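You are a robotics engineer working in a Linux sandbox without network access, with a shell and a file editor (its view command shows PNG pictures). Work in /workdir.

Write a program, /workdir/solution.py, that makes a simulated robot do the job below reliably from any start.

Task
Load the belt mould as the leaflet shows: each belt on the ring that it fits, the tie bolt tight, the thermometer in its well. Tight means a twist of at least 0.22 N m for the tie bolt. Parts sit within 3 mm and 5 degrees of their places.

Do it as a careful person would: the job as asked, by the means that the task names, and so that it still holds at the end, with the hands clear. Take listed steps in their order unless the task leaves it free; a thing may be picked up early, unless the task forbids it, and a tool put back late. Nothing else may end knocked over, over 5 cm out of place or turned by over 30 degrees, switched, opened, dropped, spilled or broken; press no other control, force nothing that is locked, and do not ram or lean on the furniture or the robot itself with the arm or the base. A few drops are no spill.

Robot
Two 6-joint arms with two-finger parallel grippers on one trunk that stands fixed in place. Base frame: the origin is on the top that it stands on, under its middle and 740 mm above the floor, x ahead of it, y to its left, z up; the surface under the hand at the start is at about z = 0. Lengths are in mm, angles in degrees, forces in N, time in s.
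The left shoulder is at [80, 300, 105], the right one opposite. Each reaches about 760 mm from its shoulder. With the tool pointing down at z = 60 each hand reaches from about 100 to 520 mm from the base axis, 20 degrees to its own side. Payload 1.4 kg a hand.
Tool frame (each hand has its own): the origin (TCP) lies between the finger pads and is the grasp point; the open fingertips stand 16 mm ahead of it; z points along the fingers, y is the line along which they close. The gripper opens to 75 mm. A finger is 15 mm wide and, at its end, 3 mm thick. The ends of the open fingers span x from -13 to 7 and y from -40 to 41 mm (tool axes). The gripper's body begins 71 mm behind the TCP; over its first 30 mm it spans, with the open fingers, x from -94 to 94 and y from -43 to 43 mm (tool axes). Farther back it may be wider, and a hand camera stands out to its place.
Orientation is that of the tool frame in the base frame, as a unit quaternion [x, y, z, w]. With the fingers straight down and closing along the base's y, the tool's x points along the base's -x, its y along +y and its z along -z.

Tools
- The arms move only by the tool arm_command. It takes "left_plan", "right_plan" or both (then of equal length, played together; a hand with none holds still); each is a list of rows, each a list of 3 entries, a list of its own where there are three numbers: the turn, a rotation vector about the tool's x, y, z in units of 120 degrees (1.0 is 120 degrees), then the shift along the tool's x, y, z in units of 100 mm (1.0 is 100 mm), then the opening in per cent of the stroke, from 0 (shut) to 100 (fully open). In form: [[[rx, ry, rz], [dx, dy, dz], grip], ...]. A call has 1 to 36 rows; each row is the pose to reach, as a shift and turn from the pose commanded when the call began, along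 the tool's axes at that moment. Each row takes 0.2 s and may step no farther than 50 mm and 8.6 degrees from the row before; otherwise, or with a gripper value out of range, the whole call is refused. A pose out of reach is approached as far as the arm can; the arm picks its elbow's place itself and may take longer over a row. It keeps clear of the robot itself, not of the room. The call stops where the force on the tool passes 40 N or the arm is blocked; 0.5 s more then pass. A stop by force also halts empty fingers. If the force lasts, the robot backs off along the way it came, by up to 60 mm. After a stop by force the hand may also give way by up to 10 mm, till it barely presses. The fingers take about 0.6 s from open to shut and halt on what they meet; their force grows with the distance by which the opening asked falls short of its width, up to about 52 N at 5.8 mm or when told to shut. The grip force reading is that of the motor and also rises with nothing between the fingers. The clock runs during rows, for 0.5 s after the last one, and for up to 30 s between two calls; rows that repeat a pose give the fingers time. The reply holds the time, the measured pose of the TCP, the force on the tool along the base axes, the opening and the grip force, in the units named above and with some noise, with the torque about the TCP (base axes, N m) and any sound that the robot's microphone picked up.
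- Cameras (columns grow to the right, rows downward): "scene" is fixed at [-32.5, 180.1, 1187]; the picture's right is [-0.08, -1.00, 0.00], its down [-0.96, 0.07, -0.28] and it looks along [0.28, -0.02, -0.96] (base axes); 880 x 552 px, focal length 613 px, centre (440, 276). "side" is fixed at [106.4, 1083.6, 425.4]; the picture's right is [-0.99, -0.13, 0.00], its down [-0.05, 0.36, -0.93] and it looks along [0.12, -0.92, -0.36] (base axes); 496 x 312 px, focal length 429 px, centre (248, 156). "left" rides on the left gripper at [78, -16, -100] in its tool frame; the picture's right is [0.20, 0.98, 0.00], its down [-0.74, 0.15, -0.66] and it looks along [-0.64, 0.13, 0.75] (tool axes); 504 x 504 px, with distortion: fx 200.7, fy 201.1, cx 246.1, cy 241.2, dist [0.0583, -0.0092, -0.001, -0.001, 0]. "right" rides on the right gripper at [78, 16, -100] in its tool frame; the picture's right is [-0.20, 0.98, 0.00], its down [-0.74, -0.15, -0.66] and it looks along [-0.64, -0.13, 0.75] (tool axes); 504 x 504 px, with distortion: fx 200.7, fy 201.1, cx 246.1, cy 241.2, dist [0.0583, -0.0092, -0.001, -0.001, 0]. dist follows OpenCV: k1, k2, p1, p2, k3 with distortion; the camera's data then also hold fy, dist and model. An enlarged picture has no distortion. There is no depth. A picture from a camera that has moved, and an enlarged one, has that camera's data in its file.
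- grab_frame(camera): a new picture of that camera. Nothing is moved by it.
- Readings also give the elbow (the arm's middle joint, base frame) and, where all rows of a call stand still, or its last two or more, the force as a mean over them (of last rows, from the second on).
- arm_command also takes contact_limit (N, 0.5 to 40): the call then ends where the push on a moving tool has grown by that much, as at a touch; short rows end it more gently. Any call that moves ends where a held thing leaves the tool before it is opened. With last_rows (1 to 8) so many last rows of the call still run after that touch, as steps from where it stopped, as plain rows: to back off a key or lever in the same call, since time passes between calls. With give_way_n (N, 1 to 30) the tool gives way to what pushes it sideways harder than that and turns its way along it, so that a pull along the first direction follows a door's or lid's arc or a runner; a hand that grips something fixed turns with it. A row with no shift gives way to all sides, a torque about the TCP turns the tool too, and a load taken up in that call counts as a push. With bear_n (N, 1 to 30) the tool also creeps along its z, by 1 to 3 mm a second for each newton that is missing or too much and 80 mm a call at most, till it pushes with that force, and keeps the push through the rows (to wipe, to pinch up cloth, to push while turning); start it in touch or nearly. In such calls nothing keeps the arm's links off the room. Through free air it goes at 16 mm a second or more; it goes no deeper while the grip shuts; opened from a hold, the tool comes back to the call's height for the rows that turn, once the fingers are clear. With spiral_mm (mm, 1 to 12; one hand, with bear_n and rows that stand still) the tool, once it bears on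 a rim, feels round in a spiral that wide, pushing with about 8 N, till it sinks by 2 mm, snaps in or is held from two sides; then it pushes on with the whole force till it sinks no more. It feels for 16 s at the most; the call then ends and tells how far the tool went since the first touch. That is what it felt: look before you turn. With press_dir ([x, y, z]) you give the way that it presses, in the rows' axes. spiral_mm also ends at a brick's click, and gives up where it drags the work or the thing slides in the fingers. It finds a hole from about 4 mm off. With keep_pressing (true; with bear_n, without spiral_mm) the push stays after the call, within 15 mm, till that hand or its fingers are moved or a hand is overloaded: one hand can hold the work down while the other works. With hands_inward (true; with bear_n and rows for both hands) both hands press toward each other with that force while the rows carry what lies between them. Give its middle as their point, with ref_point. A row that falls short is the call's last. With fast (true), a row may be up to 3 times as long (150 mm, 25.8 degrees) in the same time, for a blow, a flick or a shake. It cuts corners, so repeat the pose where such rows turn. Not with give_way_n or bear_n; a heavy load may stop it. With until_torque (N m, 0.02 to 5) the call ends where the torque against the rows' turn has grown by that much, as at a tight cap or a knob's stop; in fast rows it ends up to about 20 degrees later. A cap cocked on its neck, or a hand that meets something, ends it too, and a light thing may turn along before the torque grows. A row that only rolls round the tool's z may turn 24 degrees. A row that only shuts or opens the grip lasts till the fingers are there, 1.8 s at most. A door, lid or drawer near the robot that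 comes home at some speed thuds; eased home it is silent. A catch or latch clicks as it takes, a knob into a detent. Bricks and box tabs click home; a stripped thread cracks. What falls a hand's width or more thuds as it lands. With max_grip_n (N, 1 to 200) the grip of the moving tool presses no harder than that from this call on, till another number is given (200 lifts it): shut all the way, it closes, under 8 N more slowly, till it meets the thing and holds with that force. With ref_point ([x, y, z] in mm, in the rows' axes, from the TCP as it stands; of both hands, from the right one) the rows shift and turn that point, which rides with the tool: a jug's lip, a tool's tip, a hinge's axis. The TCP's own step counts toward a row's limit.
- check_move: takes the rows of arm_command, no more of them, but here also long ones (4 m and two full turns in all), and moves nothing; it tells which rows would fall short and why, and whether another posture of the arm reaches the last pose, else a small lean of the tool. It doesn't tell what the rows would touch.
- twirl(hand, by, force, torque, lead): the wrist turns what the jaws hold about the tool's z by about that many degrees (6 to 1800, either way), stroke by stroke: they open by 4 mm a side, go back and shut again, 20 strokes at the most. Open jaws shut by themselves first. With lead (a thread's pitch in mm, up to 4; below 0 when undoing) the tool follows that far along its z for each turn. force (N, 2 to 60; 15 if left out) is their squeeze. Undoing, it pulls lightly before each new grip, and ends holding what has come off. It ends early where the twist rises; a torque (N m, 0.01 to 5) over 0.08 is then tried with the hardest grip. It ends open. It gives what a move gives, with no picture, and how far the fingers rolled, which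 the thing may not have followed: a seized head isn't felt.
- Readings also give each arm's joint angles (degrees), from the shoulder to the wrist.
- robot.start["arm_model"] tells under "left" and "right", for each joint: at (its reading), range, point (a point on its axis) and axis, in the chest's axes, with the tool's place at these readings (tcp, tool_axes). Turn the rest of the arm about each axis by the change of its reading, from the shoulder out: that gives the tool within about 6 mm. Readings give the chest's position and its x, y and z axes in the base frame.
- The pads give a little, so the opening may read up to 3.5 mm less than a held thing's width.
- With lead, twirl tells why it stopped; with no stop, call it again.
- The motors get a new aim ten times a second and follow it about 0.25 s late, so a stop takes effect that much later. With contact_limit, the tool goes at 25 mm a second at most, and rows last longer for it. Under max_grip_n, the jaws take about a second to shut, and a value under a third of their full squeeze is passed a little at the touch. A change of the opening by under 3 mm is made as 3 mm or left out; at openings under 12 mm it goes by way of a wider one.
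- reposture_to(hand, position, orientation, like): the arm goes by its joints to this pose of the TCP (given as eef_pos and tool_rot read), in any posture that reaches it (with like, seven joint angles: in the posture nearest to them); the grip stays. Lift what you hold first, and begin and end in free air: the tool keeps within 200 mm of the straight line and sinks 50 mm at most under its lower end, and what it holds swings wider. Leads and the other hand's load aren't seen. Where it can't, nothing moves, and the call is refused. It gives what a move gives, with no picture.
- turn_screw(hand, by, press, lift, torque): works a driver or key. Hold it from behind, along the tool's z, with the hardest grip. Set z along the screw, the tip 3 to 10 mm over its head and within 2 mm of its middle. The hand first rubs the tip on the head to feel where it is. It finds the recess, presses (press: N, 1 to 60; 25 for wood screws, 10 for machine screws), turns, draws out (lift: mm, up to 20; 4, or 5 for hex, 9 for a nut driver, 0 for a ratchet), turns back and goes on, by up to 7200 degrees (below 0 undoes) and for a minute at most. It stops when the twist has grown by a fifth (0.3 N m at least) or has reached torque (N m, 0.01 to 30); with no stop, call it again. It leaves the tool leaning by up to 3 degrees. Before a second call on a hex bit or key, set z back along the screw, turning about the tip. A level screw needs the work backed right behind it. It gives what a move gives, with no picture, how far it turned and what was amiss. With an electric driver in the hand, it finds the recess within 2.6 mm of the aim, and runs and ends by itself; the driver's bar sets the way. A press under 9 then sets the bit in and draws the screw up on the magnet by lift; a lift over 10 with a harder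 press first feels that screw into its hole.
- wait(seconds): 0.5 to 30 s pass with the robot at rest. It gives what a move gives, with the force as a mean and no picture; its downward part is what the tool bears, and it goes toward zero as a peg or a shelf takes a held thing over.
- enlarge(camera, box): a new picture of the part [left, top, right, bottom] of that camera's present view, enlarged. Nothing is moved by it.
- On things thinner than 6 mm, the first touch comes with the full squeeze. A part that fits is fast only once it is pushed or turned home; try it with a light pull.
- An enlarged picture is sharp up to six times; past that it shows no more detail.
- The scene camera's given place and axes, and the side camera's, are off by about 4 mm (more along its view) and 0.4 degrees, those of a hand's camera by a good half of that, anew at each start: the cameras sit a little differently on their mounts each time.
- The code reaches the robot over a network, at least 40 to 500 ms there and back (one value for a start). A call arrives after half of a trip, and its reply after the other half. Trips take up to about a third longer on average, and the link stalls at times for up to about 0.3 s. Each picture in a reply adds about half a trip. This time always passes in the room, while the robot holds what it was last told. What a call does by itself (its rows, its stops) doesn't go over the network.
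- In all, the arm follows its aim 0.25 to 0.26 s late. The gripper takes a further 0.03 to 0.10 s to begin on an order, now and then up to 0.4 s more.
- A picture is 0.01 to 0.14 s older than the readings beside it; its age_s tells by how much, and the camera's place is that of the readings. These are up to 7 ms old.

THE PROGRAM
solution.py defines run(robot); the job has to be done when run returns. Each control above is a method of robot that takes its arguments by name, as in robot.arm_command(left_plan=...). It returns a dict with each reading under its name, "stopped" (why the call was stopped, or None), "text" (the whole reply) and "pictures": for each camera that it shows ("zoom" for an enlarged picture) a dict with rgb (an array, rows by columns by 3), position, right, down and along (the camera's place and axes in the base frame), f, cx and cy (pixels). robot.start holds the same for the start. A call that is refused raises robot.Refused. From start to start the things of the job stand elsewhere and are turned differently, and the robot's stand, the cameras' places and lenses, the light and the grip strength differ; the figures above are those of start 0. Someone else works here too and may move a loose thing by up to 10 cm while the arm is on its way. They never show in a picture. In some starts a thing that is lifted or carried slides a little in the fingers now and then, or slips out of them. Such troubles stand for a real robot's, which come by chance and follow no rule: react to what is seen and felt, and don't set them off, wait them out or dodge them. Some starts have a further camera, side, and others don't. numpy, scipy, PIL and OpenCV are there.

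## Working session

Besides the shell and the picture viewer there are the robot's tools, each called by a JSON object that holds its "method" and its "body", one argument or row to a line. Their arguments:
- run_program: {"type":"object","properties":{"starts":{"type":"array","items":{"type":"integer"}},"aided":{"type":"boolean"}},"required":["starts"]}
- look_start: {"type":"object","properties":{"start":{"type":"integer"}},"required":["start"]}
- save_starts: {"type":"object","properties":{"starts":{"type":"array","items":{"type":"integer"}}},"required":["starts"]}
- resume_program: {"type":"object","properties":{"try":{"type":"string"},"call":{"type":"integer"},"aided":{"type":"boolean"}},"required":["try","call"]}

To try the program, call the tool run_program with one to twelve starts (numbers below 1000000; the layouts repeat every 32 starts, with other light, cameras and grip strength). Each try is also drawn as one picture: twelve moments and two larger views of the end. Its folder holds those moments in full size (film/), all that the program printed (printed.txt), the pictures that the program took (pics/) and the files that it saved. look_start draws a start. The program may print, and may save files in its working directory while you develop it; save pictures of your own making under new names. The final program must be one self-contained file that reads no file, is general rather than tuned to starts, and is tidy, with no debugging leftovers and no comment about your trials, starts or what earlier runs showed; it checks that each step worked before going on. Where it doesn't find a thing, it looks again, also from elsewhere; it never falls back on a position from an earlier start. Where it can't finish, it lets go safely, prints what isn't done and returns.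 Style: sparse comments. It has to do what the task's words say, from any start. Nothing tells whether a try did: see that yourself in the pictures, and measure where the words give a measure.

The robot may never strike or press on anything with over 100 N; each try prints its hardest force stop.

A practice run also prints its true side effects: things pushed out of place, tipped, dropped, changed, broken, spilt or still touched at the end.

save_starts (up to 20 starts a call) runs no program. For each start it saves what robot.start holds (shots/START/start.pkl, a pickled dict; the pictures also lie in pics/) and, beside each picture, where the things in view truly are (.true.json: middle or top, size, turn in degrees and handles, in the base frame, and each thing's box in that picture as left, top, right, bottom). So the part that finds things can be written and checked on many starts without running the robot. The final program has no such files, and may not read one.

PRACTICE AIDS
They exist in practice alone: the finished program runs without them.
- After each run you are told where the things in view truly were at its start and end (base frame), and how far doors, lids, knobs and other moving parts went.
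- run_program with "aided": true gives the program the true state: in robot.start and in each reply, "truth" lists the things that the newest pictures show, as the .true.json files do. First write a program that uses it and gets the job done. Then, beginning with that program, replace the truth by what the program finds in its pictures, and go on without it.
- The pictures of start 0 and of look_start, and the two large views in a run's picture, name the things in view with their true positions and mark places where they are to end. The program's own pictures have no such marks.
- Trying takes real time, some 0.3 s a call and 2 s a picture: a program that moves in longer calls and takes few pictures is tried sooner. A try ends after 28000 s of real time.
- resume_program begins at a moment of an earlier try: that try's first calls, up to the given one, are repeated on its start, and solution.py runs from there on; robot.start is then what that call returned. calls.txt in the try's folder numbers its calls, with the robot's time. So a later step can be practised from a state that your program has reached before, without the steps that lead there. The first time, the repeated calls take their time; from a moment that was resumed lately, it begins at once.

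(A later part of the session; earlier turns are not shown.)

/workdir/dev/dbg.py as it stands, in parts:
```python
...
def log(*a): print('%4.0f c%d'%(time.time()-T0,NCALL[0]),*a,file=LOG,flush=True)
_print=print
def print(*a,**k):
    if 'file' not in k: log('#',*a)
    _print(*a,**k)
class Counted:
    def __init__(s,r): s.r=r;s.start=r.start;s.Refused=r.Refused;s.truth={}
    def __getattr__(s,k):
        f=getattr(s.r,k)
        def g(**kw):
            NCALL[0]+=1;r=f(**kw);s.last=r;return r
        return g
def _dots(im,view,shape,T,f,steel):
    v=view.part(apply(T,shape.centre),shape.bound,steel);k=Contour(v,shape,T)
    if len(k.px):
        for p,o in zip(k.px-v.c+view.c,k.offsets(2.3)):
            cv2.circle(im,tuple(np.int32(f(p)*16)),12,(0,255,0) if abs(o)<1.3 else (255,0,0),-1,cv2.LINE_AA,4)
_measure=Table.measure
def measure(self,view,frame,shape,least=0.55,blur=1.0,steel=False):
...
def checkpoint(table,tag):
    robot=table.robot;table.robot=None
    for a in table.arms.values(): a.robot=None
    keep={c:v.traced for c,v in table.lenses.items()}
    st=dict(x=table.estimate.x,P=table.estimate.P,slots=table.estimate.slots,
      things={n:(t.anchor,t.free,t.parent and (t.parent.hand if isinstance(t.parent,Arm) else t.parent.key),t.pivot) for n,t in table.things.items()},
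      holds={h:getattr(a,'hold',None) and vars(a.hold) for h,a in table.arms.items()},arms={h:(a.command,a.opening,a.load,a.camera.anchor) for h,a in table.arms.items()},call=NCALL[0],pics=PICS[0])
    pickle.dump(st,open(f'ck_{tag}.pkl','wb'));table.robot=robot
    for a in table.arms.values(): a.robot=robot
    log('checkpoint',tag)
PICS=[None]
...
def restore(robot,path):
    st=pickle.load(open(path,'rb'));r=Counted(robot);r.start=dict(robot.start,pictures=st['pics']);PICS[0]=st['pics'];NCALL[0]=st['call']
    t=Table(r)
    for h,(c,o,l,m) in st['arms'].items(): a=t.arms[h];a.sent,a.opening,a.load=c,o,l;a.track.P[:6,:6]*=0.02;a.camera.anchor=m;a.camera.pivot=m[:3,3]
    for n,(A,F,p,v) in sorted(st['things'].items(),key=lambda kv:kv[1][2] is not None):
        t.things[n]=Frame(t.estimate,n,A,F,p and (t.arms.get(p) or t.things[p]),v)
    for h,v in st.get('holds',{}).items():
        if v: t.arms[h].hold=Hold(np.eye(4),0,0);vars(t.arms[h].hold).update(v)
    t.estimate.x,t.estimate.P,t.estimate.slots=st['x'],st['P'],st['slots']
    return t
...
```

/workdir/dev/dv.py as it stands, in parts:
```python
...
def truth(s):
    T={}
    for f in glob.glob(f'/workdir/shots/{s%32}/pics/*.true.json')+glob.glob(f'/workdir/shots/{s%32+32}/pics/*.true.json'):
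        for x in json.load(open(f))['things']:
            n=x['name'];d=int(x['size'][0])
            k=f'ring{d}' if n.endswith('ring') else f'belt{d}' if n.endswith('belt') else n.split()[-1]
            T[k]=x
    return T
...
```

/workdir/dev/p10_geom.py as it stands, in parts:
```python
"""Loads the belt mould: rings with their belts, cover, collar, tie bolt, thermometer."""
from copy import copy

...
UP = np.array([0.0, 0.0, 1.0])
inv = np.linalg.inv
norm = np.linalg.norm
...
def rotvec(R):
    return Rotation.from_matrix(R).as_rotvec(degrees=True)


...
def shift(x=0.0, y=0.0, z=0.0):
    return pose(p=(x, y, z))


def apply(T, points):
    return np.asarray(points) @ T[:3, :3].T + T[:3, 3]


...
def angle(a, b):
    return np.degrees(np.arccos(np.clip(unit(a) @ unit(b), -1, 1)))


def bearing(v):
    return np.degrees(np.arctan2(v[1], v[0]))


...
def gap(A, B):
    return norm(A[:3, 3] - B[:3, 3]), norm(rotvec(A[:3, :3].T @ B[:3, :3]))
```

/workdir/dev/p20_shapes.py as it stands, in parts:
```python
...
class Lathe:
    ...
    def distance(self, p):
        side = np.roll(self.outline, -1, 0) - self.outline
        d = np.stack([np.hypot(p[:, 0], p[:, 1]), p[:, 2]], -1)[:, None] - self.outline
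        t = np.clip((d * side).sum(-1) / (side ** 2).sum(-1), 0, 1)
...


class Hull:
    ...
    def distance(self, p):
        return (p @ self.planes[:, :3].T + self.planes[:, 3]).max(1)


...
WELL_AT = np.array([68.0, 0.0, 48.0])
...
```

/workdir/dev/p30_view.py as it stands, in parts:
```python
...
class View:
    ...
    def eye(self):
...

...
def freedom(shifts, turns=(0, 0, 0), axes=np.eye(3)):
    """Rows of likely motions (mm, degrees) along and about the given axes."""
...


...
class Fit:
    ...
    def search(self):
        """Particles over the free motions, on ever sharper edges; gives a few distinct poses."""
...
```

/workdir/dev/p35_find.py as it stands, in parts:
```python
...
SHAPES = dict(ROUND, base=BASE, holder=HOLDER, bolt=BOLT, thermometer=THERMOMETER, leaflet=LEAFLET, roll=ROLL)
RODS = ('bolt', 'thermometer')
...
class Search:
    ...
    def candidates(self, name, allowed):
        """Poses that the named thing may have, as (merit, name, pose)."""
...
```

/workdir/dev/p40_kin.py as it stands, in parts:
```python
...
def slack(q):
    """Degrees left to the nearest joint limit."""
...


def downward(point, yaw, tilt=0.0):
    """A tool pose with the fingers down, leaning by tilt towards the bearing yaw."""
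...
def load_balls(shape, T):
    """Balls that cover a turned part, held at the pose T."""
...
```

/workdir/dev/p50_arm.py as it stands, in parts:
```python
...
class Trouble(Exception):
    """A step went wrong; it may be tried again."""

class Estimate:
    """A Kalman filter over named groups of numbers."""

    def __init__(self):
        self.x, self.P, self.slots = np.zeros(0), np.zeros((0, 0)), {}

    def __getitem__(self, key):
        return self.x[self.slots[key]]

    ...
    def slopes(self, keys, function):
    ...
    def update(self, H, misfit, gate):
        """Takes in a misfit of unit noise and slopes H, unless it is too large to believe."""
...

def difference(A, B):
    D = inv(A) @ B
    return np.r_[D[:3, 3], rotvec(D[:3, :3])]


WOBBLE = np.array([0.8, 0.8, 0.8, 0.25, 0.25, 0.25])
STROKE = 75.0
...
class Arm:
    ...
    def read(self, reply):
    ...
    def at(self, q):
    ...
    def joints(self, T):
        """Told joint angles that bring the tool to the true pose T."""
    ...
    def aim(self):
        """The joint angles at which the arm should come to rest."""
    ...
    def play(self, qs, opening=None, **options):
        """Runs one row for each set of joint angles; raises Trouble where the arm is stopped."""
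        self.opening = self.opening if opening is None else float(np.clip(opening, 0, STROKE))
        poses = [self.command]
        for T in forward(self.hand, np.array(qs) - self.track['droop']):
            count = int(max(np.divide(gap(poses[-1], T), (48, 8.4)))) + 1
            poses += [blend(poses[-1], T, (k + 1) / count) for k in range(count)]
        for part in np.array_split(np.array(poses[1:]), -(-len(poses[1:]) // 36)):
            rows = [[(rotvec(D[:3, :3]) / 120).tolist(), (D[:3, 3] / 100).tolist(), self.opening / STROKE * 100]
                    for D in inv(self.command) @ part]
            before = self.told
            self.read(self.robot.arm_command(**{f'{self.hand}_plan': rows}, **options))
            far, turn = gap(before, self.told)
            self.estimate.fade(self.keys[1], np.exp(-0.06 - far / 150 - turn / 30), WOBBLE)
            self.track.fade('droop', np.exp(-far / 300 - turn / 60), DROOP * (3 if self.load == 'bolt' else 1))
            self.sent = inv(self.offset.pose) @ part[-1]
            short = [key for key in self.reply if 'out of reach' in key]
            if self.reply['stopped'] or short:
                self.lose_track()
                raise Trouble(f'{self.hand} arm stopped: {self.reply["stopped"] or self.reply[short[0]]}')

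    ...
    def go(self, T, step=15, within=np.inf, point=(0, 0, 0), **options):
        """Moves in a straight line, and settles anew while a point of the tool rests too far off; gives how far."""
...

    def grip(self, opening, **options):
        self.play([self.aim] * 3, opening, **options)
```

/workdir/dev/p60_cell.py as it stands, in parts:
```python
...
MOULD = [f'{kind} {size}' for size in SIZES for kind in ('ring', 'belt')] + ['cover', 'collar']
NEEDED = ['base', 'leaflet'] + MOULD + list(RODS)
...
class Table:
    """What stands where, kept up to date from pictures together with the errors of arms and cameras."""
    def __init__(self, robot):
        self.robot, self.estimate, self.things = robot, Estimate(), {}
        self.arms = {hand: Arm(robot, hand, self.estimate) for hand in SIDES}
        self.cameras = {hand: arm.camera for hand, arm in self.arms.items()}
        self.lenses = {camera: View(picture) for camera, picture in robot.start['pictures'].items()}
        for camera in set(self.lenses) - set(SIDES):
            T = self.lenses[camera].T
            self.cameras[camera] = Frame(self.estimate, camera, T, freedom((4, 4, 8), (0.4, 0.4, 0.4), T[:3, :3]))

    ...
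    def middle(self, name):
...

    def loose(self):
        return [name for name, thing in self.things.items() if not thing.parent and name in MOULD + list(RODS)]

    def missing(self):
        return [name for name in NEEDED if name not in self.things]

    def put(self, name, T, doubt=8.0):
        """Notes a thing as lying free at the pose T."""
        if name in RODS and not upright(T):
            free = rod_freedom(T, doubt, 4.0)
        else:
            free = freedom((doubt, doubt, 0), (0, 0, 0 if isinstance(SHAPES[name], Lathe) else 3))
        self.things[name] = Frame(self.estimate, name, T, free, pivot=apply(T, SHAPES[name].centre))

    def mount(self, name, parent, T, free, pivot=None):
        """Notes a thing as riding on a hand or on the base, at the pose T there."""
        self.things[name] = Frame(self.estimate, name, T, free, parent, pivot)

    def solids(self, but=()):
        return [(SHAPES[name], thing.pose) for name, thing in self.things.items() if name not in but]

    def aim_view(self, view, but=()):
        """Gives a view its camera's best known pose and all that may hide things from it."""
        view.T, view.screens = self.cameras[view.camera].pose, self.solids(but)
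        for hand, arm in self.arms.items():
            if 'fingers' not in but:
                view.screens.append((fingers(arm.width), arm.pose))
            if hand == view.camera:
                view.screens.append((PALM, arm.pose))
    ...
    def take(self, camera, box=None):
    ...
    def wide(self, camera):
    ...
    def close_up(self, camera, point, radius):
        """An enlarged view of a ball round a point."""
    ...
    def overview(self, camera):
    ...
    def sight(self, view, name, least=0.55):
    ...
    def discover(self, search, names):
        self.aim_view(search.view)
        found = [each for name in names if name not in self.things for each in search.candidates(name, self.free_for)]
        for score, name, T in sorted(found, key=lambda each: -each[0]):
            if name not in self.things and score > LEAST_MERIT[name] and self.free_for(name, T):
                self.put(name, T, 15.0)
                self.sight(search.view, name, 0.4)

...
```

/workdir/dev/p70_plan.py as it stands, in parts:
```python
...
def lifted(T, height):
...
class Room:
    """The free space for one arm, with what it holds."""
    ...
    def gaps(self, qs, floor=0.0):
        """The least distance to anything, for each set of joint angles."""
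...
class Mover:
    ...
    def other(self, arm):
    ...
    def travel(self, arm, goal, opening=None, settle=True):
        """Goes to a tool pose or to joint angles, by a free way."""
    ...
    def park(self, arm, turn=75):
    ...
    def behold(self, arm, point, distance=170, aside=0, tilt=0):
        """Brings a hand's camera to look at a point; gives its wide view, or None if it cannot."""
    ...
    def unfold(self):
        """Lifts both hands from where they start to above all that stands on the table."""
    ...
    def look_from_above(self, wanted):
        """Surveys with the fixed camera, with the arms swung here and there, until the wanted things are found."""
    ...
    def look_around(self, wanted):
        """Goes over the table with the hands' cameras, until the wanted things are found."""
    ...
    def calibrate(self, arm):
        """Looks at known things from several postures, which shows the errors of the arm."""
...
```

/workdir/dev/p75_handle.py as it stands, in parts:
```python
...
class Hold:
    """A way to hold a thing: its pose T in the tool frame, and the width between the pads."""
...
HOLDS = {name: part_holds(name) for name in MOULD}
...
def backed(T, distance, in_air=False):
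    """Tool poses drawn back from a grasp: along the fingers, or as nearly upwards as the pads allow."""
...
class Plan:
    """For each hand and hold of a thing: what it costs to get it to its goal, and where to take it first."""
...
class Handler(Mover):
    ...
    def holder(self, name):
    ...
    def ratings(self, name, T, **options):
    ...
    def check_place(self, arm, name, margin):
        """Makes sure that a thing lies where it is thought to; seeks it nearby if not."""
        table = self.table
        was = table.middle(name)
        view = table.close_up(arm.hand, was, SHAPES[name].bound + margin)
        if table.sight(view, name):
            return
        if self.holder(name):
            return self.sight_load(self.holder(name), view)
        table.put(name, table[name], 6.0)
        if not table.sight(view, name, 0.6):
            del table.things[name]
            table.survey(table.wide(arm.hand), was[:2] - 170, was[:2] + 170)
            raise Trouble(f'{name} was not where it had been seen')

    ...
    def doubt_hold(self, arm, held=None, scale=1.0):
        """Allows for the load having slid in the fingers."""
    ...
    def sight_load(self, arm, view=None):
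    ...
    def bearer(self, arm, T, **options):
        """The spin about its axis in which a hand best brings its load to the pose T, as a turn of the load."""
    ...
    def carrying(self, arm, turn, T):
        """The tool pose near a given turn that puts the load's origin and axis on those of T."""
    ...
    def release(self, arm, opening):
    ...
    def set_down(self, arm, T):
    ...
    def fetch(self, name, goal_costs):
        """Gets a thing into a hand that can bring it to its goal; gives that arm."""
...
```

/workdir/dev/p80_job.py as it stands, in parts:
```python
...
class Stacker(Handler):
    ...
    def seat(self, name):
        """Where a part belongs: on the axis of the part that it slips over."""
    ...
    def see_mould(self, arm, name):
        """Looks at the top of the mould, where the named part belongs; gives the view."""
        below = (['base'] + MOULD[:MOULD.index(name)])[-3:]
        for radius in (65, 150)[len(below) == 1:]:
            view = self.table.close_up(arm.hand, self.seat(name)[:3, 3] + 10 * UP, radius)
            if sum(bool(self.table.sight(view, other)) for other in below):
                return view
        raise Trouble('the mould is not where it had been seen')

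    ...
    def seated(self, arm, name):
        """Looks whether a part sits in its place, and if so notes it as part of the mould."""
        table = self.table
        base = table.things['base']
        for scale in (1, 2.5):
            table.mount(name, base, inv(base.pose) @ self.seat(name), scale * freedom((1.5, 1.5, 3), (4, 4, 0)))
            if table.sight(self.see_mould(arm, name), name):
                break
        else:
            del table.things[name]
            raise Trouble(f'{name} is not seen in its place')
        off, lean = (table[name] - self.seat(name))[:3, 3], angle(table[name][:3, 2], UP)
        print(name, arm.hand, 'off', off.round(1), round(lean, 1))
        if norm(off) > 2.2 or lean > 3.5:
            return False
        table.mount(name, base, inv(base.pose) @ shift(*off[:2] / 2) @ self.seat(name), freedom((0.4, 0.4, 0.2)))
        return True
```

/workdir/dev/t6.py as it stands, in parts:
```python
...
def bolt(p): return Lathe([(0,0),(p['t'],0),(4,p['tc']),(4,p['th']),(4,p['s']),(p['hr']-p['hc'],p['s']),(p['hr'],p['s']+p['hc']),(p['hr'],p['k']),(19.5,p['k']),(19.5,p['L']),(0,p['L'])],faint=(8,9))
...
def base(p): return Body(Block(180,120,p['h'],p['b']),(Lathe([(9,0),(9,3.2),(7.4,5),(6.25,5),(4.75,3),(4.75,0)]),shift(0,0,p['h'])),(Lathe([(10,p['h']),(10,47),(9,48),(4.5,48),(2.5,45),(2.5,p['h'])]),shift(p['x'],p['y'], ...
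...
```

```bash
cd /workdir
python - <<'E'
import re
def sub(f,a,b,n=1):
    s=open(f).read();assert s.count(a)>=1,(f,a);open(f,'w').write(s.replace(a,b) if n==0 else s.replace(a,b,n))
f='dev/p50_arm.py'
sub(f,"count = int(max(np.divide(gap(poses[-1], T), (48, 8.4)))) + 1","count = int(max(np.divide(gap(poses[-1], T), (48, 8.4))) / (3 if options.get('fast') else 1)) + 1")
sub(f,'''class Estimate:''','''class Stopped(Trouble):
    """The robot has cut a move short."""


class Estimate:''')
sub(f,"raise Trouble(f'{self.hand} arm stopped: {self.reply[\"stopped\"] or self.reply[short[0]]}')","raise Stopped(f'{self.hand} arm stopped: {self.reply[\"stopped\"] or self.reply[short[0]]}')")
sub(f,'''def difference(A, B):
    D = inv(A) @ B
    return np.r_[D[:3, 3], rotvec(D[:3, :3])]


''','')
sub(f,'''    def grip(self, opening, **options):''','''    def roll(self, q, angle, step, **options):
        """Turns the last joint alone to an angle, with the others at q."""
        angles = np.linspace(self.aim[5], angle, int(abs(angle - self.aim[5]) / step) + 2)[1:]
        self.play([np.r_[q[:5], each] for each in angles], **options)

    @property
    def twist(self):
        """The torque against a clockwise turn of the tool, in N m."""
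        return -self.told[:3, 2] @ self.reply[f'{self.hand}_wrist_torque']

    def grip(self, opening, **options):''')
f='dev/p60_cell.py'
sub(f,"self.robot, self.estimate, self.things = robot, Estimate(), {}","self.robot, self.estimate, self.things, self.stacked = robot, Estimate(), {}, {}")
sub(f,'''    def loose(self):
        return [name for name, thing in self.things.items() if not thing.parent and name in MOULD + list(RODS)]

    def missing(self):
        return [name for name in NEEDED if name not in self.things]

''','')
sub(f,'''pivot=apply(T, SHAPES[name].centre))

''','''pivot=apply(T, SHAPES[name].centre))
        self.stacked.pop(name, None)
        for part, local in list(self.stacked.items()) * (name == 'base'):
            self.fix(part, local)

    def fix(self, name, local):
        """Notes a part as sitting on the mould, at a pose given from the base."""
        self.stacked[name] = local
        self.mount(name, self.things['base'], local, freedom((0.4, 0.4, 4 if name in RODS else 0.2)))

    def forget(self, name):
        self.stacked.pop(name, None)
        for each in [name] + list(self.stacked) * (name == 'base'):
            self.things.pop(each, None)

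''')
sub(f,"found = [each for name in names if name not in self.things for each in search.candidates(name, self.free_for)]",
"names = [name for name in names if name not in self.things and name not in self.stacked]\n        found = [each for name in names for each in search.candidates(name, self.free_for)]")
f='dev/p75_handle.py'
sub(f,"            del table.things[name]\n","            table.forget(name)\n")
f='dev/p80_job.py'
sub(f,"            del table.things[name]\n","            table.forget(name)\n")
sub(f,"table.mount(name, base, inv(base.pose) @ shift(*off[:2] / 2) @ self.seat(name), freedom((0.4, 0.4, 0.2)))","table.fix(name, inv(base.pose) @ shift(*off[:2] / 2) @ self.seat(name))")
E
cat > dev/p85_rods.py <<'E'


# ---------------------------------------------------------------- bolt and thermometer

# What each goes into, the mouth of its hole there, how far the hand takes it in, and how far it then sinks.
HOLES = {'bolt': ('collar', 16 * UP, 95, 139), 'thermometer': ('base', WELL_AT, 24, 30)}
KNOB_HEIGHT = 161
# The knob is held on the axis of the wrist's last joint, so that one joint alone turns it.
KNOB_IN_HAND = np.array([-44.0, 0.0, -41.0])
STROKE_END = 100
PITCH = 1.25
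SNUG, TIGHT = 0.24, 0.38


class Loader(Stacker):
    """Puts the bolt and the thermometer into their holes, and tightens the bolt."""

    def mouth(self, name):
        part, place = HOLES[name][:2]
        return shift(*apply(self.table[part], place))

    def watch(self, name, camera):
        """Looks at a rod and the mould together; tells whether both were seen."""
        table, shape = self.table, SHAPES[name]
        view = table.close_up(camera, (table.middle(name) + self.mouth(name)[:3, 3]) / 2, shape.bound + 45)
        marks = MOULD[-4:] if name == 'bolt' else ['base'] + MOULD[:4]
        return sum(bool(table.sight(view, mark)) for mark in marks) and bool(table.sight(view, name))

    def stray(self, name):
        """How far the tip of a rod is beside its hole, and how unsure that is."""
        table = self.table

        def offset():
            return (table[name] - self.mouth(name))[:2, 3]

        H = table.estimate.slopes(table.things[name].keys + table.things[HOLES[name][0]].keys, offset)
        return norm(offset()), np.sqrt(np.linalg.eigvalsh(H @ table.estimate.P @ H.T)[-1])

    def depth(self, name):
        return (self.mouth(name) - self.table[name])[2, 3]

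    def line_up(self, arm, name, over):
        """Brings the tip just over its hole, while the other hand looks on from one side and another."""
        watcher = self.other(arm)
        for step, aside in enumerate((-40, 40, 0, -40, 40, 0)):
            point = self.mouth(name)[:3, 3] + SHAPES[name].bound / 2 * UP
            if not step or self.stray(name)[1] > 0.6:
                self.behold(watcher, point, SHAPES[name].bound + 130, aside, 50)
            seen = [camera for camera in self.table.cameras if self.watch(name, camera)]
            off, unsure = self.stray(name)
            log(name, 'seen by', seen, round(off, 1), round(unsure, 2))
            if not seen:
                self.sight_load(arm)
            elif step and off < 1.0 + 0.2 * step and unsure < 0.5 + 0.15 * step:
                return
            arm.go(over(8), 8, 1.5, self.table.things[name].local[:3, 3])
        raise Trouble(f'{name} does not come over its hole')

    def insert(self, name):
        table, depth = self.table, HOLES[name][2]
        way = dict(backs=(0, depth / 2, depth + 35))
        goal = lifted(self.mouth(name), -depth)
        arm = self.holder(name) or self.fetch(name, self.ratings(name, goal, **way))
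        self.park(self.other(arm))
        turn = self.bearer(arm, goal, **way)

        def over(height):
            return self.carrying(arm, turn, lifted(self.mouth(name), height))

        self.travel(arm, over(35))
        self.sight_load(arm)
        self.line_up(arm, name, over)
        arm.go(over(-16), 4, shake=1.0, shaking=0.7, free=False)
        self.doubt_hold(arm, scale=2)
        seen = [camera for camera in table.cameras if self.watch(name, camera)]
        log(name, 'seen by', seen, (table[name] - self.mouth(name))[:3, 3], angle(table[name][:3, 2], UP))
        if not seen or self.depth(name) < 8 or self.stray(name)[0] > 5:
            raise Trouble(f'{name} does not go into its hole')
        if arm.go(over(-depth), 4, shake=1.0, shaking=0.7, free=False) > 12:
            raise Trouble(f'{name} sticks in its hole')
        self.release(arm, 56)
        self.note_rod(name, HOLES[name][3])
        arm.go(backed(arm.at(arm.aim), 55, True), 10)
        self.confirm_rod(name)

    def note_rod(self, name, depth):
        self.table.fix(name, inv(self.table['base']) @ lifted(self.mouth(name), -depth))

    def confirm_rod(self, name):
        """Looks whether a rod stands in its hole, from where the cameras are and then from nearer."""
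        table, point = self.table, self.table.middle(name) + SHAPES[name].bound / 2 * UP
        for arm in [None, *self.arms]:
            if arm:
                self.behold(arm, point, 210, 0, 50)
            if any(self.watch(name, camera) for camera in table.cameras) or table.sight(table.wide(arm.hand if arm else 'scene'), name):
                log(name, 'stands', (table[name] - self.mouth(name))[:3, 3])
                return
        table.forget(name)
        raise Trouble(f'{name} is not seen in its hole')

    def on_knob(self, arm, roll=0.0, above=0.0):
        knob = apply(self.table['bolt'], (KNOB_HEIGHT + above) * UP)
        return downward(knob, bearing(knob - arm.foot) - roll) @ shift(*-KNOB_IN_HAND)

    def reach_knob(self):
        """Brings the open fingers of the better placed hand down round the knob; gives that arm."""
        table = self.table
        arm = max(self.arms, key=lambda each: slack(each.joints(self.on_knob(each))))
        self.park(self.other(arm))
        above = max((h for h in (0, 6, 12, 18, 24) if slack(arm.joints(self.on_knob(arm, 0, h))) > 0), default=0)
        self.travel(arm, self.on_knob(arm, 0, above), STROKE)
        for _ in range(2):
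            view = table.close_up(arm.hand, self.mouth('bolt')[:3, 3], 70)
            if not sum(bool(table.sight(view, mark)) for mark in MOULD[-4:]):
                raise Lost('the mould is not where it had been seen')
            if arm.go(self.on_knob(arm), 6, 1.0, KNOB_IN_HAND) > 4:
                raise Trouble('something keeps the hand from the knob')
        return arm

    def tighten(self, name):
        """Screws the bolt in, stroke by stroke, until it resists with well over the twist asked for."""
        arm = self.reach_knob()
        idle, twists = [0.0], []
        for stroke in range(22):
            q = arm.joints(self.on_knob(arm, 0, -min(stroke * PITCH * STROKE_END / 180, 5)))
            arm.roll(q, -STROKE_END, 22, fast=True)
            arm.grip(0, max_grip_n=36)
            if not 30 < arm.width < 43:
                arm.grip(STROKE)
                raise Trouble('the grip on the knob failed')
            while arm.aim[5] < STROKE_END - 3 and not self.tight(twists, np.median(idle)):
                if twists and twists[-1] > np.median(idle) + 0.1:
                    arm.roll(q, arm.aim[5] + 6, 7)
                else:
                    try:
                        arm.roll(q, STROKE_END, 7.5, until_torque=0.2)
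                        idle += [arm.twist] * (stroke < 5)
                    except Stopped:
                        arm.roll(q, arm.aim[5] + 4, 7)
                twists.append(arm.twist)
                log('twist', stroke, arm.q[5], round(arm.twist, 2), arm.width)
            arm.grip(STROKE if self.tight(twists, np.median(idle)) else 56)
            if self.tight(twists, np.median(idle)):
                self.note_rod(name, 144)
                self.tightened = True
                arm.roll(q, 0, 8)
                return
        raise Trouble('the bolt does not get tight')

    @staticmethod
    def tight(twists, idle):
        """Whether the twist is high, or has stayed well up over several small steps."""
        twists = np.array([0] * 6 + twists) - idle
        return twists[-2:].mean() > TIGHT or twists[-6:].min() > SNUG
E
cat > dev/p90_run.py <<'E'


# ---------------------------------------------------------------- the job

MOST_TRIES = 7


class Job(Loader):
    """Takes the steps in their order, and tries again where one goes wrong."""

    def __init__(self, table):
        super().__init__(table)
        self.tightened = False

    def steps_left(self):
        steps = [(self.stack, name) for name in MOULD] + [(self.insert, 'bolt'), (self.tighten, 'bolt'), (self.insert, 'thermometer')]
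        return [(action, name) for action, name in steps
                if not (self.tightened if action == self.tighten else name in self.table.stacked)]

    def get_ready(self):
        self.unfold()
        self.look_from_above(NEEDED)
        if 'base' not in self.table.things:
            raise Trouble('the mould base is nowhere to be seen')
        for arm in self.arms:
            self.calibrate(arm)

    def seek(self, name):
        if name not in self.table.things:
            self.look_from_above([name])
            self.look_around([name])
        if name not in self.table.things:
            raise Trouble(f'{name} is nowhere to be seen')

    def uncover(self, name):
        """Lays a rod aside that lies on or hard by a part."""
        table = self.table
        for rod in RODS:
            if rod == name or rod not in table.things or rod in table.stacked or self.holder(name):
                continue
            points = apply(inv(table[name]), load_balls(SHAPES[rod], table[rod])[:, :3])
            if SHAPES[name].distance(points).min() < 9 or np.isinf(self.ratings(name, table[name]).min()):
                self.lay_aside(rod)

    def lay_aside(self, name):
        rests = self.rests(name)
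        costs = np.array([self.ratings(name, T) for T in rests])
        if not rests:
            raise Trouble(f'there is no room to lay {name} down')
        arm = self.holder(name)
        if arm:
            key = self.arms.index(arm), HOLDS[name].index(arm.hold)
        else:
            key = self.take(name, Plan(costs.min(0)))
        self.set_down(self.arms[key[0]], rests[costs[:, key[0], key[1]].argmin()])

    def find_mould(self):
        """Finds the base anew, with all that sits on it."""
        table, was = self.table, self.table['base']
        for turns in (None, (80, 80), (40, 120), (120, 40)):
            for arm, turn in zip(self.arms, turns or ()):
                self.park(arm, turn)
            table.forget('base')
            table.survey(table.overview('scene'))
            if 'base' in table.things:
                return
            table.put('base', was)
        raise Trouble('the mould base is nowhere to be seen')

    def recover(self, trouble, failures):
        """Gets the hands clear after a step has gone wrong, and notes what they no longer hold."""
        for arm in self.arms:
            if arm.load:
                arm.grip(0)
                if arm.width < max(arm.hold.width - 6, 1.0):
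                    self.table.forget(arm.load)
                    arm.load = None
            if not arm.load and arm.opening < 10:
                arm.grip(20)
            if Room(self.table, arm).gaps(arm.q[None])[0] < 15:
                rise = next((h for h in (30, 15) if slack(arm.joints(lifted(arm.pose, h))) > 0), 0)
                arm.go(lifted(arm.pose, rise), 6, free=False)
        if isinstance(trouble, Lost):
            self.find_mould()
        for arm in self.arms:
            if arm.load and failures % 2 == 0:
                self.lay_aside(arm.load)

    def work(self):
        failures, trouble = Counter(), None
        while self.steps_left():
            step = action, name = self.steps_left()[0]
            try:
                if trouble:
                    self.recover(trouble, failures[step])
                trouble = None
                self.seek(name)
                if name not in self.table.stacked:
                    self.uncover(name)
                action(name)
            except (Trouble, self.table.robot.Refused) as error:
                trouble = error
                failures[step] += 1
                print(f'{action.__name__} {name}: {error}')
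                if failures[step] >= MOST_TRIES:
                    return

    def clear_hands(self):
        for arm in self.arms:
            if arm.load:
                self.lay_aside(arm.load)
        for arm in self.arms:
            self.park(arm)


def run(robot):
    job = Job(Table(robot))
    for phase in (job.get_ready, job.work, job.clear_hands):
        try:
            phase()
        except (Trouble, robot.Refused) as error:
            print(error)
    left = [f'{action.__name__} {name}' for action, name in job.steps_left()]
    print('Not done: ' + ', '.join(left) if left else 'The mould is loaded.')
E
python - <<'E'
def sub(f,a,b,n=1):
    s=open(f).read();assert s.count(a)>=1,(f,a);open(f,'w').write(s.replace(a,b) if n==0 else s.replace(a,b,n))
sub('dev/p10_geom.py',"from copy import copy","from collections import Counter\nfrom copy import copy")
sub('dev/p50_arm.py','''class Estimate:''','''class Lost(Trouble):
    """The mould is not seen where it was."""


class Estimate:''')
sub('dev/p80_job.py',"raise Trouble('the mould is not","raise Lost('the mould is not")
sub('dev/p80_job.py',"print(name, arm.hand, 'off'","log(name, arm.hand, 'off'")
f='dev/dbg.py'
sub(f,"holds={h:getattr(a,'hold',None) and vars(a.hold) for h,a in table.arms.items()},","stacked=table.stacked,holds={h:a.load and HOLDS[a.load].index(a.hold) for h,a in table.arms.items()},")
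sub(f,"        if v: t.arms[h].hold=Hold(np.eye(4),0,0);vars(t.arms[h].hold).update(v)","        if t.arms[h].load: t.arms[h].hold=HOLDS[t.arms[h].load][v]\n    t.stacked=st.get('stacked') or {n:f.local for n,f in t.things.items() if f.parent is t.things['base']}")
sub(f,"NCALL[0]+=1;r=f(**kw);s.last=r;return r","""NCALL[0]+=1;r=f(**kw);s.last=r
            for x in things_of(r):
                k=(x['name'],round(x['size'][0]));m=x.get('middle') or x.get('top');now=(np.array(m),x.get('turned',x.get('turn')))
                if k in s.truth and norm(s.truth[k][0]-now[0])>3 and 'nolog' not in kw: log('  TRUE',k,s.truth[k][0],'->',now[0],{a:b for a,b in x.items() if 'tilt' in a or 'lean' in a})
                s.truth[k]=now
            for a,b in r.items():
                if 'sound' in a or 'hear' in a: log('  SOUND',b)
            return r""")
sub(f,"class Counted:","""def things_of(r):
    t=r.get('truth') or []
    if isinstance(t,dict): t=t.get('things') or [x for v in t.values() for x in (v.get('things',[]) if isinstance(v,dict) else v if isinstance(v,list) else [])]
    return [x for x in t if isinstance(x,dict) and 'name' in x and 'size' in x and ('middle' in x or 'top' in x)]
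class Counted:""")
E
cat >> dev/dbg.py <<'E'
def _wrap(cls,fn):
    f=getattr(cls,fn)
    def g(self,*a,**k):
        log('>>',fn,*[x.hand if isinstance(x,Arm) else x[:3,3] if isinstance(x,np.ndarray) and x.ndim==2 else x for x in a]);return f(self,*a,**k)
    g.__name__=fn;setattr(cls,fn,g)
for _f in ('stack','insert','tighten','recover','lay_aside','find_mould','look_from_above','look_around','set_down','press_belt','clear_hands'): _wrap(Job,_f)
_seek=Job.seek
def seek(self,name):
    checkpoint(self.table,'%d'%NCALL[0]);_seek(self,name)
Job.seek=seek
_survey=Table.survey
def survey(self,view,*a):
    had=set(self.things);t=time.time();_survey(self,view,*a)
    log('survey',view.camera,'%.0fs'%(time.time()-t),[(n,self.middle(n).round()) for n in self.things if n not in had] if had else '','missing',[n for n in NEEDED if n not in self.things])
    if view.rgb.shape[1]>900: Image.fromarray(view.rgb).save('s%03d.jpg'%NCALL[0],quality=92)
Table.survey=survey
_run=run
def run(robot):
    PICS[0]=robot.start['pictures']
    try: _run(Counted(robot))
    except Exception:
        import traceback;log(traceback.format_exc());_print(traceback.format_exc()[-400:])
def resume(robot,path,tightened=False):
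    job=Job(restore(robot,path));job.tightened=tightened;job.work();job.clear_hands();print(job.steps_left())
E
echo > dev/e0.py; ./mk e0; cat shots/0/pics/000_scene.true.json | head -c 900; grep -n "def checkpoint" -A3 dev/dbg.py
```

```text
{"time_s": 0.0, "things": [{"name": "largest mould ring", "centre": [167.0, 234.0, 13.0], "size": [60.0, 60.0, 26.0], "yaw": -67.0, "tilt": 0, "foot_top_z": [0.0, 26.0], "box": [389, 340, 420, 371]}, {"name": "uncured belt", "centre": [151.0, 83.0, 6.0], "size": [60.0, 60.0, 12.0], "yaw": -8.0, "tilt": 0, "foot_top_z": [0.0, 12.0], "box": [468, 342, 499, 374]}, {"name": "large mould ring", "centre": [423.0, 148.0, 13.0], "size": [54.0, 54.0, 26.0], "yaw": -117.0, "tilt": 0, "foot_top_z": [0.0, 26.0], "box": [426, 216, 452, 242]}, {"name": "uncured belt", "centre": [555.0, -265.0, 6.0], "size": [54.0, 54.0, 12.0], "yaw": 108.0, "tilt": 0, "foot_top_z": [0.0, 12.0], "box": [615, 145, 642, 171]}, {"name": "medium mould ring", "centre": [320.0, 329.0, 13.0], "size": [48.0, 48.0, 26.0], "yaw": -162.0, "tilt": 0, "foot_top_z": [0.0, 26.0]}, {"name": "uncured belt", "centre": [462.0, -383.0, 6.64:def checkpoint(table,tag):
65-    robot=table.robot;table.robot=None
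66-    for a in table.arms.values(): a.robot=None
67-    keep={c:v.traced for c,v in table.lenses.items()}
```

```bash
cd /workdir && sed -i "s/m=x.get('middle') or x.get('top');now=(np.array(m),x.get('turned',x.get('turn')))/now=(np.array(x['centre']),x.get('tilt'))/; s/('middle' in x or 'top' in x)/'centre' in x/; s/log('  TRUE',k,s.truth\[k\]\[0\],'->',now\[0\],.*/log('  TRUE',k[0][:14],k[1],s.truth[k][0],'->',now[0],'tilt',now[1])/" dev/dbg.py && sed -i "s/k=(x\['name'\],round(x\['size'\]\[0\]));/k=(x['name'],round(x['size'][0]) if 'belt' in x['name'] else 0);/" dev/dbg.py && grep -n "TRUE" -B3 dev/dbg.py && ./mk e0
```

```text
22-            NCALL[0]+=1;r=f(**kw);s.last=r
23-            for x in things_of(r):
24-                k=(x['name'],round(x['size'][0]) if 'belt' in x['name'] else 0);now=(np.array(x['centre']),x.get('tilt'))
25:                if k in s.truth and norm(s.truth[k][0]-now[0])>3 and 'nolog' not in kw: log('  TRUE',k[0][:14],k[1],s.truth[k][0],'->',now[0],'tilt',now[1])
```

{"method": "run_program", "body": {
  "starts": [33,34,35,37,39],
  "aided": true
}}

```text
start 33: the program ran to its end; ended at 1291 s after 497 calls; force stops 0; side effects: none; picture: runs/029_start33/film.png
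truly, at the start (base frame, mm): largest mould ring middle [119.0, -4.0, 13.0], turned 142.0 degrees; uncured belt middle [516.0, -229.0, 6.0], turned -44.0 degrees; large mould ring middle [436.0, -5.0, 13.0], turned -72.0 degrees; uncured belt middle [182.0, -209.0, 6.0], turned -152.0 degrees; medium mould ring middle [201.0, 74.0, 13.0], turned -67.0 degrees; uncured belt middle [627.0, -342.0, 6.0], turned 178.0 degrees; small mould ring middle [283.0, -287.0, 13.0], turned -63.0 degrees; uncured belt middle [593.0, -143.0, 6.0], turned 36.0 degrees; smallest mould ring middle [192.0, -93.0, 13.0], turned -158.0 degrees; uncured belt middle [342.0, -393.0, 6.0], turned -3.0 degrees; mould cover middle [242.0, 262.0, 10.0], turned -71.0 degrees; thrust collar middle [319.0, 152.0, 8.0], turned 70.0 degrees; dial thermometer middle [493.0, -182.0, 34.0], turned 106.0 degrees; tie bolt middle [544.0, -386.0, 12.0], turned 122.0 degrees; mould base middle [357.0, -138.0, 24.0], turned -45.0 degrees; medium box of flat belts middle [223.0, 506.0, 50.0], turned -42.0 degrees
truly, at the end (base frame, mm): largest mould ring middle [357.0, -138.0, 31.0], turned 122.0 degrees; uncured belt middle [357.0, -138.0, 32.0], turned -25.0 degrees; large mould ring middle [357.0, -139.0, 52.0], turned -82.0 degrees; uncured belt middle [358.0, -138.0, 53.0], turned -139.0 degrees; medium mould ring middle [357.0, -139.0, 73.0], turned -110.0 degrees; uncured belt middle [357.0, -139.0, 74.0], turned -149.0 degrees; small mould ring middle [356.0, -138.0, 94.0], turned -33.0 degrees; uncured belt middle [357.0, -138.0, 95.0], turned 43.0 degrees; smallest mould ring middle [357.0, -138.0, 115.0], turned 173.0 degrees; uncured belt middle [357.0, -138.0, 116.0], turned 51.0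 degrees; mould cover middle [357.0, -137.0, 132.0], turned -112.0 degrees; thrust collar middle [357.0, -138.0, 145.0], turned 39.0 degrees; dial thermometer middle [405.0, -187.0, 52.0], turned -111.0 degrees; tie bolt middle [357.0, -138.0, 94.0], turned -147.0 degrees; medium box of flat belts middle [223.0, 506.0, 50.0], turned -42.0 degrees
The mould is loaded.

start 34: the program ran to its end; ended at 1510 s after 510 calls; force stops 0; side effects: none; picture: runs/029_start34/film.png
truly, at the start (base frame, mm): largest mould ring middle [439.0, 178.0, 13.0], turned 179.0 degrees; uncured belt middle [107.0, -119.0, 6.0], turned 86.0 degrees; large mould ring middle [436.0, -93.0, 13.0], turned -164.0 degrees; uncured belt middle [242.0, -155.0, 6.0], turned 60.0 degrees; medium mould ring middle [322.0, 315.0, 13.0], turned 119.0 degrees; uncured belt middle [436.0, -175.0, 6.0], turned -86.0 degrees; small mould ring middle [239.0, 383.0, 13.0], turned 59.0 degrees; uncured belt middle [330.0, -262.0, 6.0], turned -97.0 degrees; smallest mould ring middle [111.0, 8.0, 13.0], turned -125.0 degrees; uncured belt middle [218.0, -319.0, 6.0], turned -81.0 degrees; mould cover middle [435.0, 93.0, 10.0], turned -131.0 degrees; thrust collar middle [360.0, 186.0, 8.0], turned 143.0 degrees; dial thermometer middle [255.0, -204.0, 34.0], turned -54.0 degrees; tie bolt middle [548.0, -371.0, 12.0], turned 31.0 degrees; bolt holder middle [455.0, -330.0, 45.0], turned -90.0 degrees; mould base middle [305.0, 0.0, 24.0], turned -90.0 degrees
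truly, at the end (base frame, mm): largest mould ring middle [305.0, 0.0, 31.0], turned 139.0 degrees; uncured belt middle [306.0, -1.0, 32.0], turned 127.0 degrees; large mould ring middle [306.0, -1.0, 52.0], turned -144.0 degrees; uncured belt middle [306.0, -1.0, 53.0], turned 71.0 degrees; medium mould ring middle [306.0, 0.0, 73.0], turned 59.0 degrees; uncured belt middle [306.0, 0.0, 74.0], turned -59.0 degrees; small mould ring middle [306.0, 0.0, 94.0], turned -31.0 degrees; uncured belt middle [306.0, 0.0, 95.0], turned -58.0 degrees; smallest mould ring middle [306.0, 0.0, 115.0], turned -95.0 degrees; uncured belt middle [306.0, 0.0, 116.0], turned 8.0 degrees; mould cover middle [306.0, 0.0, 132.0], turned -151.0 degrees; thrust collar middle [306.0, 0.0, 145.0], turned 114.0 degrees; dial thermometer middle [306.0, -67.0, 52.0], turned 104.0 degrees; tie bolt middle [305.0, 0.0, 94.0], turned 154.0 degrees
insert thermometer: thermometer does not go into its hole
The mould is loaded.

start 35: the program ran to its end; ended at 1310 s after 431 calls; force stops 0; side effects: none; picture: runs/029_start35/film.png
truly, at the start (base frame, mm): largest mould ring middle [191.0, 438.0, 13.0], turned -91.0 degrees; uncured belt middle [164.0, -91.0, 6.0], turned 21.0 degrees; large mould ring middle [160.0, 27.0, 13.0], turned -130.0 degrees; uncured belt middle [370.0, -231.0, 6.0], turned 83.0 degrees; medium mould ring middle [264.0, 182.0, 13.0], turned -27.0 degrees; uncured belt middle [314.0, -421.0, 6.0], turned 158.0 degrees; small mould ring middle [353.0, 171.0, 13.0], turned 23.0 degrees; uncured belt middle [460.0, -106.0, 6.0], turned 76.0 degrees; smallest mould ring middle [184.0, 275.0, 13.0], turned -7.0 degrees; uncured belt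 middle [412.0, 96.0, 6.0], turned -11.0 degrees; mould cover middle [457.0, 172.0, 10.0], turned 13.0 degrees; thrust collar middle [380.0, 318.0, 8.0], turned 33.0 degrees; dial thermometer middle [291.0, -130.0, 34.0], turned -44.0 degrees; tie bolt middle [201.0, -187.0, 12.0], turned -109.0 degrees; bolt holder middle [455.0, -330.0, 45.0], turned -90.0 degrees; mould base middle [305.0, 0.0, 24.0], turned -90.0 degrees
truly, at the end (base frame, mm): largest mould ring middle [305.0, 0.0, 31.0], turned 169.0 degrees; uncured belt middle [305.0, 0.0, 32.0], turned 1.0 degrees; large mould ring middle [306.0, 0.0, 52.0], turned -150.0 degrees; uncured belt middle [306.0, 0.0, 53.0], turned 118.0 degrees; medium mould ring middle [306.0, 0.0, 73.0], turned -48.0 degrees; uncured belt middle [306.0, 0.0, 74.0], turned -122.0 degrees; small mould ring middle [305.0, 0.0, 94.0], turned -7.0 degrees; uncured belt middle [305.0, -1.0, 95.0], turned 101.0 degrees; smallest mould ring middle [305.0, 0.0, 115.0], turned -118.0 degrees; uncured belt middle [304.0, -1.0, 116.0], turned -36.0 degrees; mould cover middle [305.0, 0.0, 132.0], turned -29.0 degrees; thrust collar middle [305.0, 0.0, 145.0], turned -30.0 degrees; dial thermometer middle [306.0, -68.0, 52.0], turned 29.0 degrees; tie bolt middle [305.0, 0.0, 94.0], turned -140.0 degrees
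stack ring 36: ring 36 was not where it had been seen
The mould is loaded.

start 37: the program ran to its end; ended at 1278 s after 447 calls; force stops 0; side effects: none; picture: runs/029_start37/film.png
truly, at the start (base frame, mm): largest mould ring middle [451.0, 320.0, 13.0], turned 113.0 degrees; uncured belt middle [95.0, -55.0, 6.0], turned 85.0 degrees; large mould ring middle [369.0, 212.0, 13.0], turned -162.0 degrees; uncured belt middle [406.0, -15.0, 6.0], turned 16.0 degrees; medium mould ring middle [338.0, 378.0, 13.0], turned 45.0 degrees; uncured belt middle [280.0, -329.0, 6.0], turned -105.0 degrees; small mould ring middle [97.0, 114.0, 13.0], turned 102.0 degrees; uncured belt middle [370.0, -428.0, 6.0], turned -33.0 degrees; smallest mould ring middle [137.0, 180.0, 13.0], turned -174.0 degrees; uncured belt middle [385.0, -132.0, 6.0], turned 101.0 degrees; mould cover middle [169.0, 319.0, 10.0], turned -98.0 degrees; thrust collar middle [206.0, 224.0, 8.0], turned 75.0 degrees; dial thermometer middle [216.0, -503.0, 19.0], turned 28.0 degrees; tie bolt middle [358.0, -221.0, 12.0], turned -94.0 degrees; bolt holder middle [431.0, -297.0, 45.0], turned -61.0 degrees; mould base middle [255.0, 50.0, 24.0], turned -90.0 degrees
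truly, at the end (base frame, mm): largest mould ring middle [254.0, 50.0, 31.0], turned 63.0 degrees; uncured belt middle [254.0, 51.0, 32.0], turned 78.0 degrees; large mould ring middle [254.0, 50.0, 52.0], turned 167.0 degrees; uncured belt middle [254.0, 50.0, 53.0], turned 8.0 degrees; medium mould ring middle [255.0, 51.0, 73.0], turned -25.0 degrees; uncured belt middle [255.0, 51.0, 74.0], turned -35.0 degrees; small mould ring middle [254.0, 51.0, 94.0], turned 123.0 degrees; uncured belt middle [254.0, 50.0, 95.0], turned 47.0 degrees; smallest mould ring middle [254.0, 51.0, 115.0], turned 156.0 degrees; uncured belt middle [255.0, 51.0, 116.0], turned 137.0 degrees; mould cover middle [255.0, 51.0, 132.0], turned -129.0 degrees; thrust collar middle [255.0, 51.0, 145.0], turned 26.0 degrees; dial thermometer middle [256.0, -18.0, 52.0], turned 81.0 degrees; tie bolt middle [255.0, 50.0, 94.0], turned -133.0 degrees
The mould is loaded.

start 39: the program ran to its end; ended at 1233 s after 427 calls; force stops 0; side effects: none; picture: runs/029_start39/film.png
truly, at the start (base frame, mm): largest mould ring middle [724.0, 256.0, 13.0], turned 11.0 degrees; uncured belt middle [190.0, -186.0, 6.0], turned 47.0 degrees; large mould ring middle [332.0, 361.0, 13.0], turned -78.0 degrees; uncured belt middle [260.0, 296.0, 6.0], turned 55.0 degrees; medium mould ring middle [670.0, 508.0, 13.0], turned 43.0 degrees; uncured belt middle [369.0, -84.0, 6.0], turned 176.0 degrees; small mould ring middle [658.0, 185.0, 13.0], turned 90.0 degrees; uncured belt middle [478.0, 17.0, 6.0], turned 117.0 degrees; smallest mould ring middle [688.0, 378.0, 13.0], turned -43.0 degrees; uncured belt middle [128.0, 153.0, 6.0], turned 65.0 degrees; mould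 cover middle [555.0, 265.0, 10.0], turned 51.0 degrees; thrust collar middle [276.0, 41.0, 8.0], turned 71.0 degrees; dial thermometer middle [-47.0, -180.0, 34.0], turned 55.0 degrees; tie bolt middle [266.0, -101.0, 19.0], turned 126.0 degrees; mould base middle [392.0, 173.0, 24.0], turned -135.0 degrees; bolt holder middle [307.0, -207.0, 45.0], turned -129.0 degrees
truly, at the end (base frame, mm): largest mould ring middle [392.0, 173.0, 31.0], turned -19.0 degrees; uncured belt middle [392.0, 173.0, 32.0], turned 96.0 degrees; large mould ring middle [392.0, 173.0, 52.0], turned -105.0 degrees; uncured belt middle [392.0, 173.0, 53.0], turned 25.0 degrees; medium mould ring middle [392.0, 172.0, 73.0], turned 3.0 degrees; uncured belt middle [391.0, 172.0, 74.0], turned -153.0 degrees; small mould ring middle [392.0, 173.0, 94.0], turned 79.0 degrees; uncured belt middle [392.0, 173.0, 95.0], turned 127.0 degrees; smallest mould ring middle [391.0, 173.0, 115.0], turned -73.0 degrees; uncured belt middle [391.0, 173.0, 116.0], turned 85.0 degrees; mould cover middle [392.0, 173.0, 132.0], turned 31.0 degrees; thrust collar middle [392.0, 173.0, 145.0], turned 101.0 degrees; dial thermometer middle [343.0, 125.0, 52.0], turned -80.0 degrees; tie bolt middle [392.0, 173.0, 94.0], turned -173.0 degrees; roll of belting middle [205.0, -460.0, 20.0], turned 45.0 degrees
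stack belt 48: belt 48 was not where it had been seen
The mould is loaded.
```

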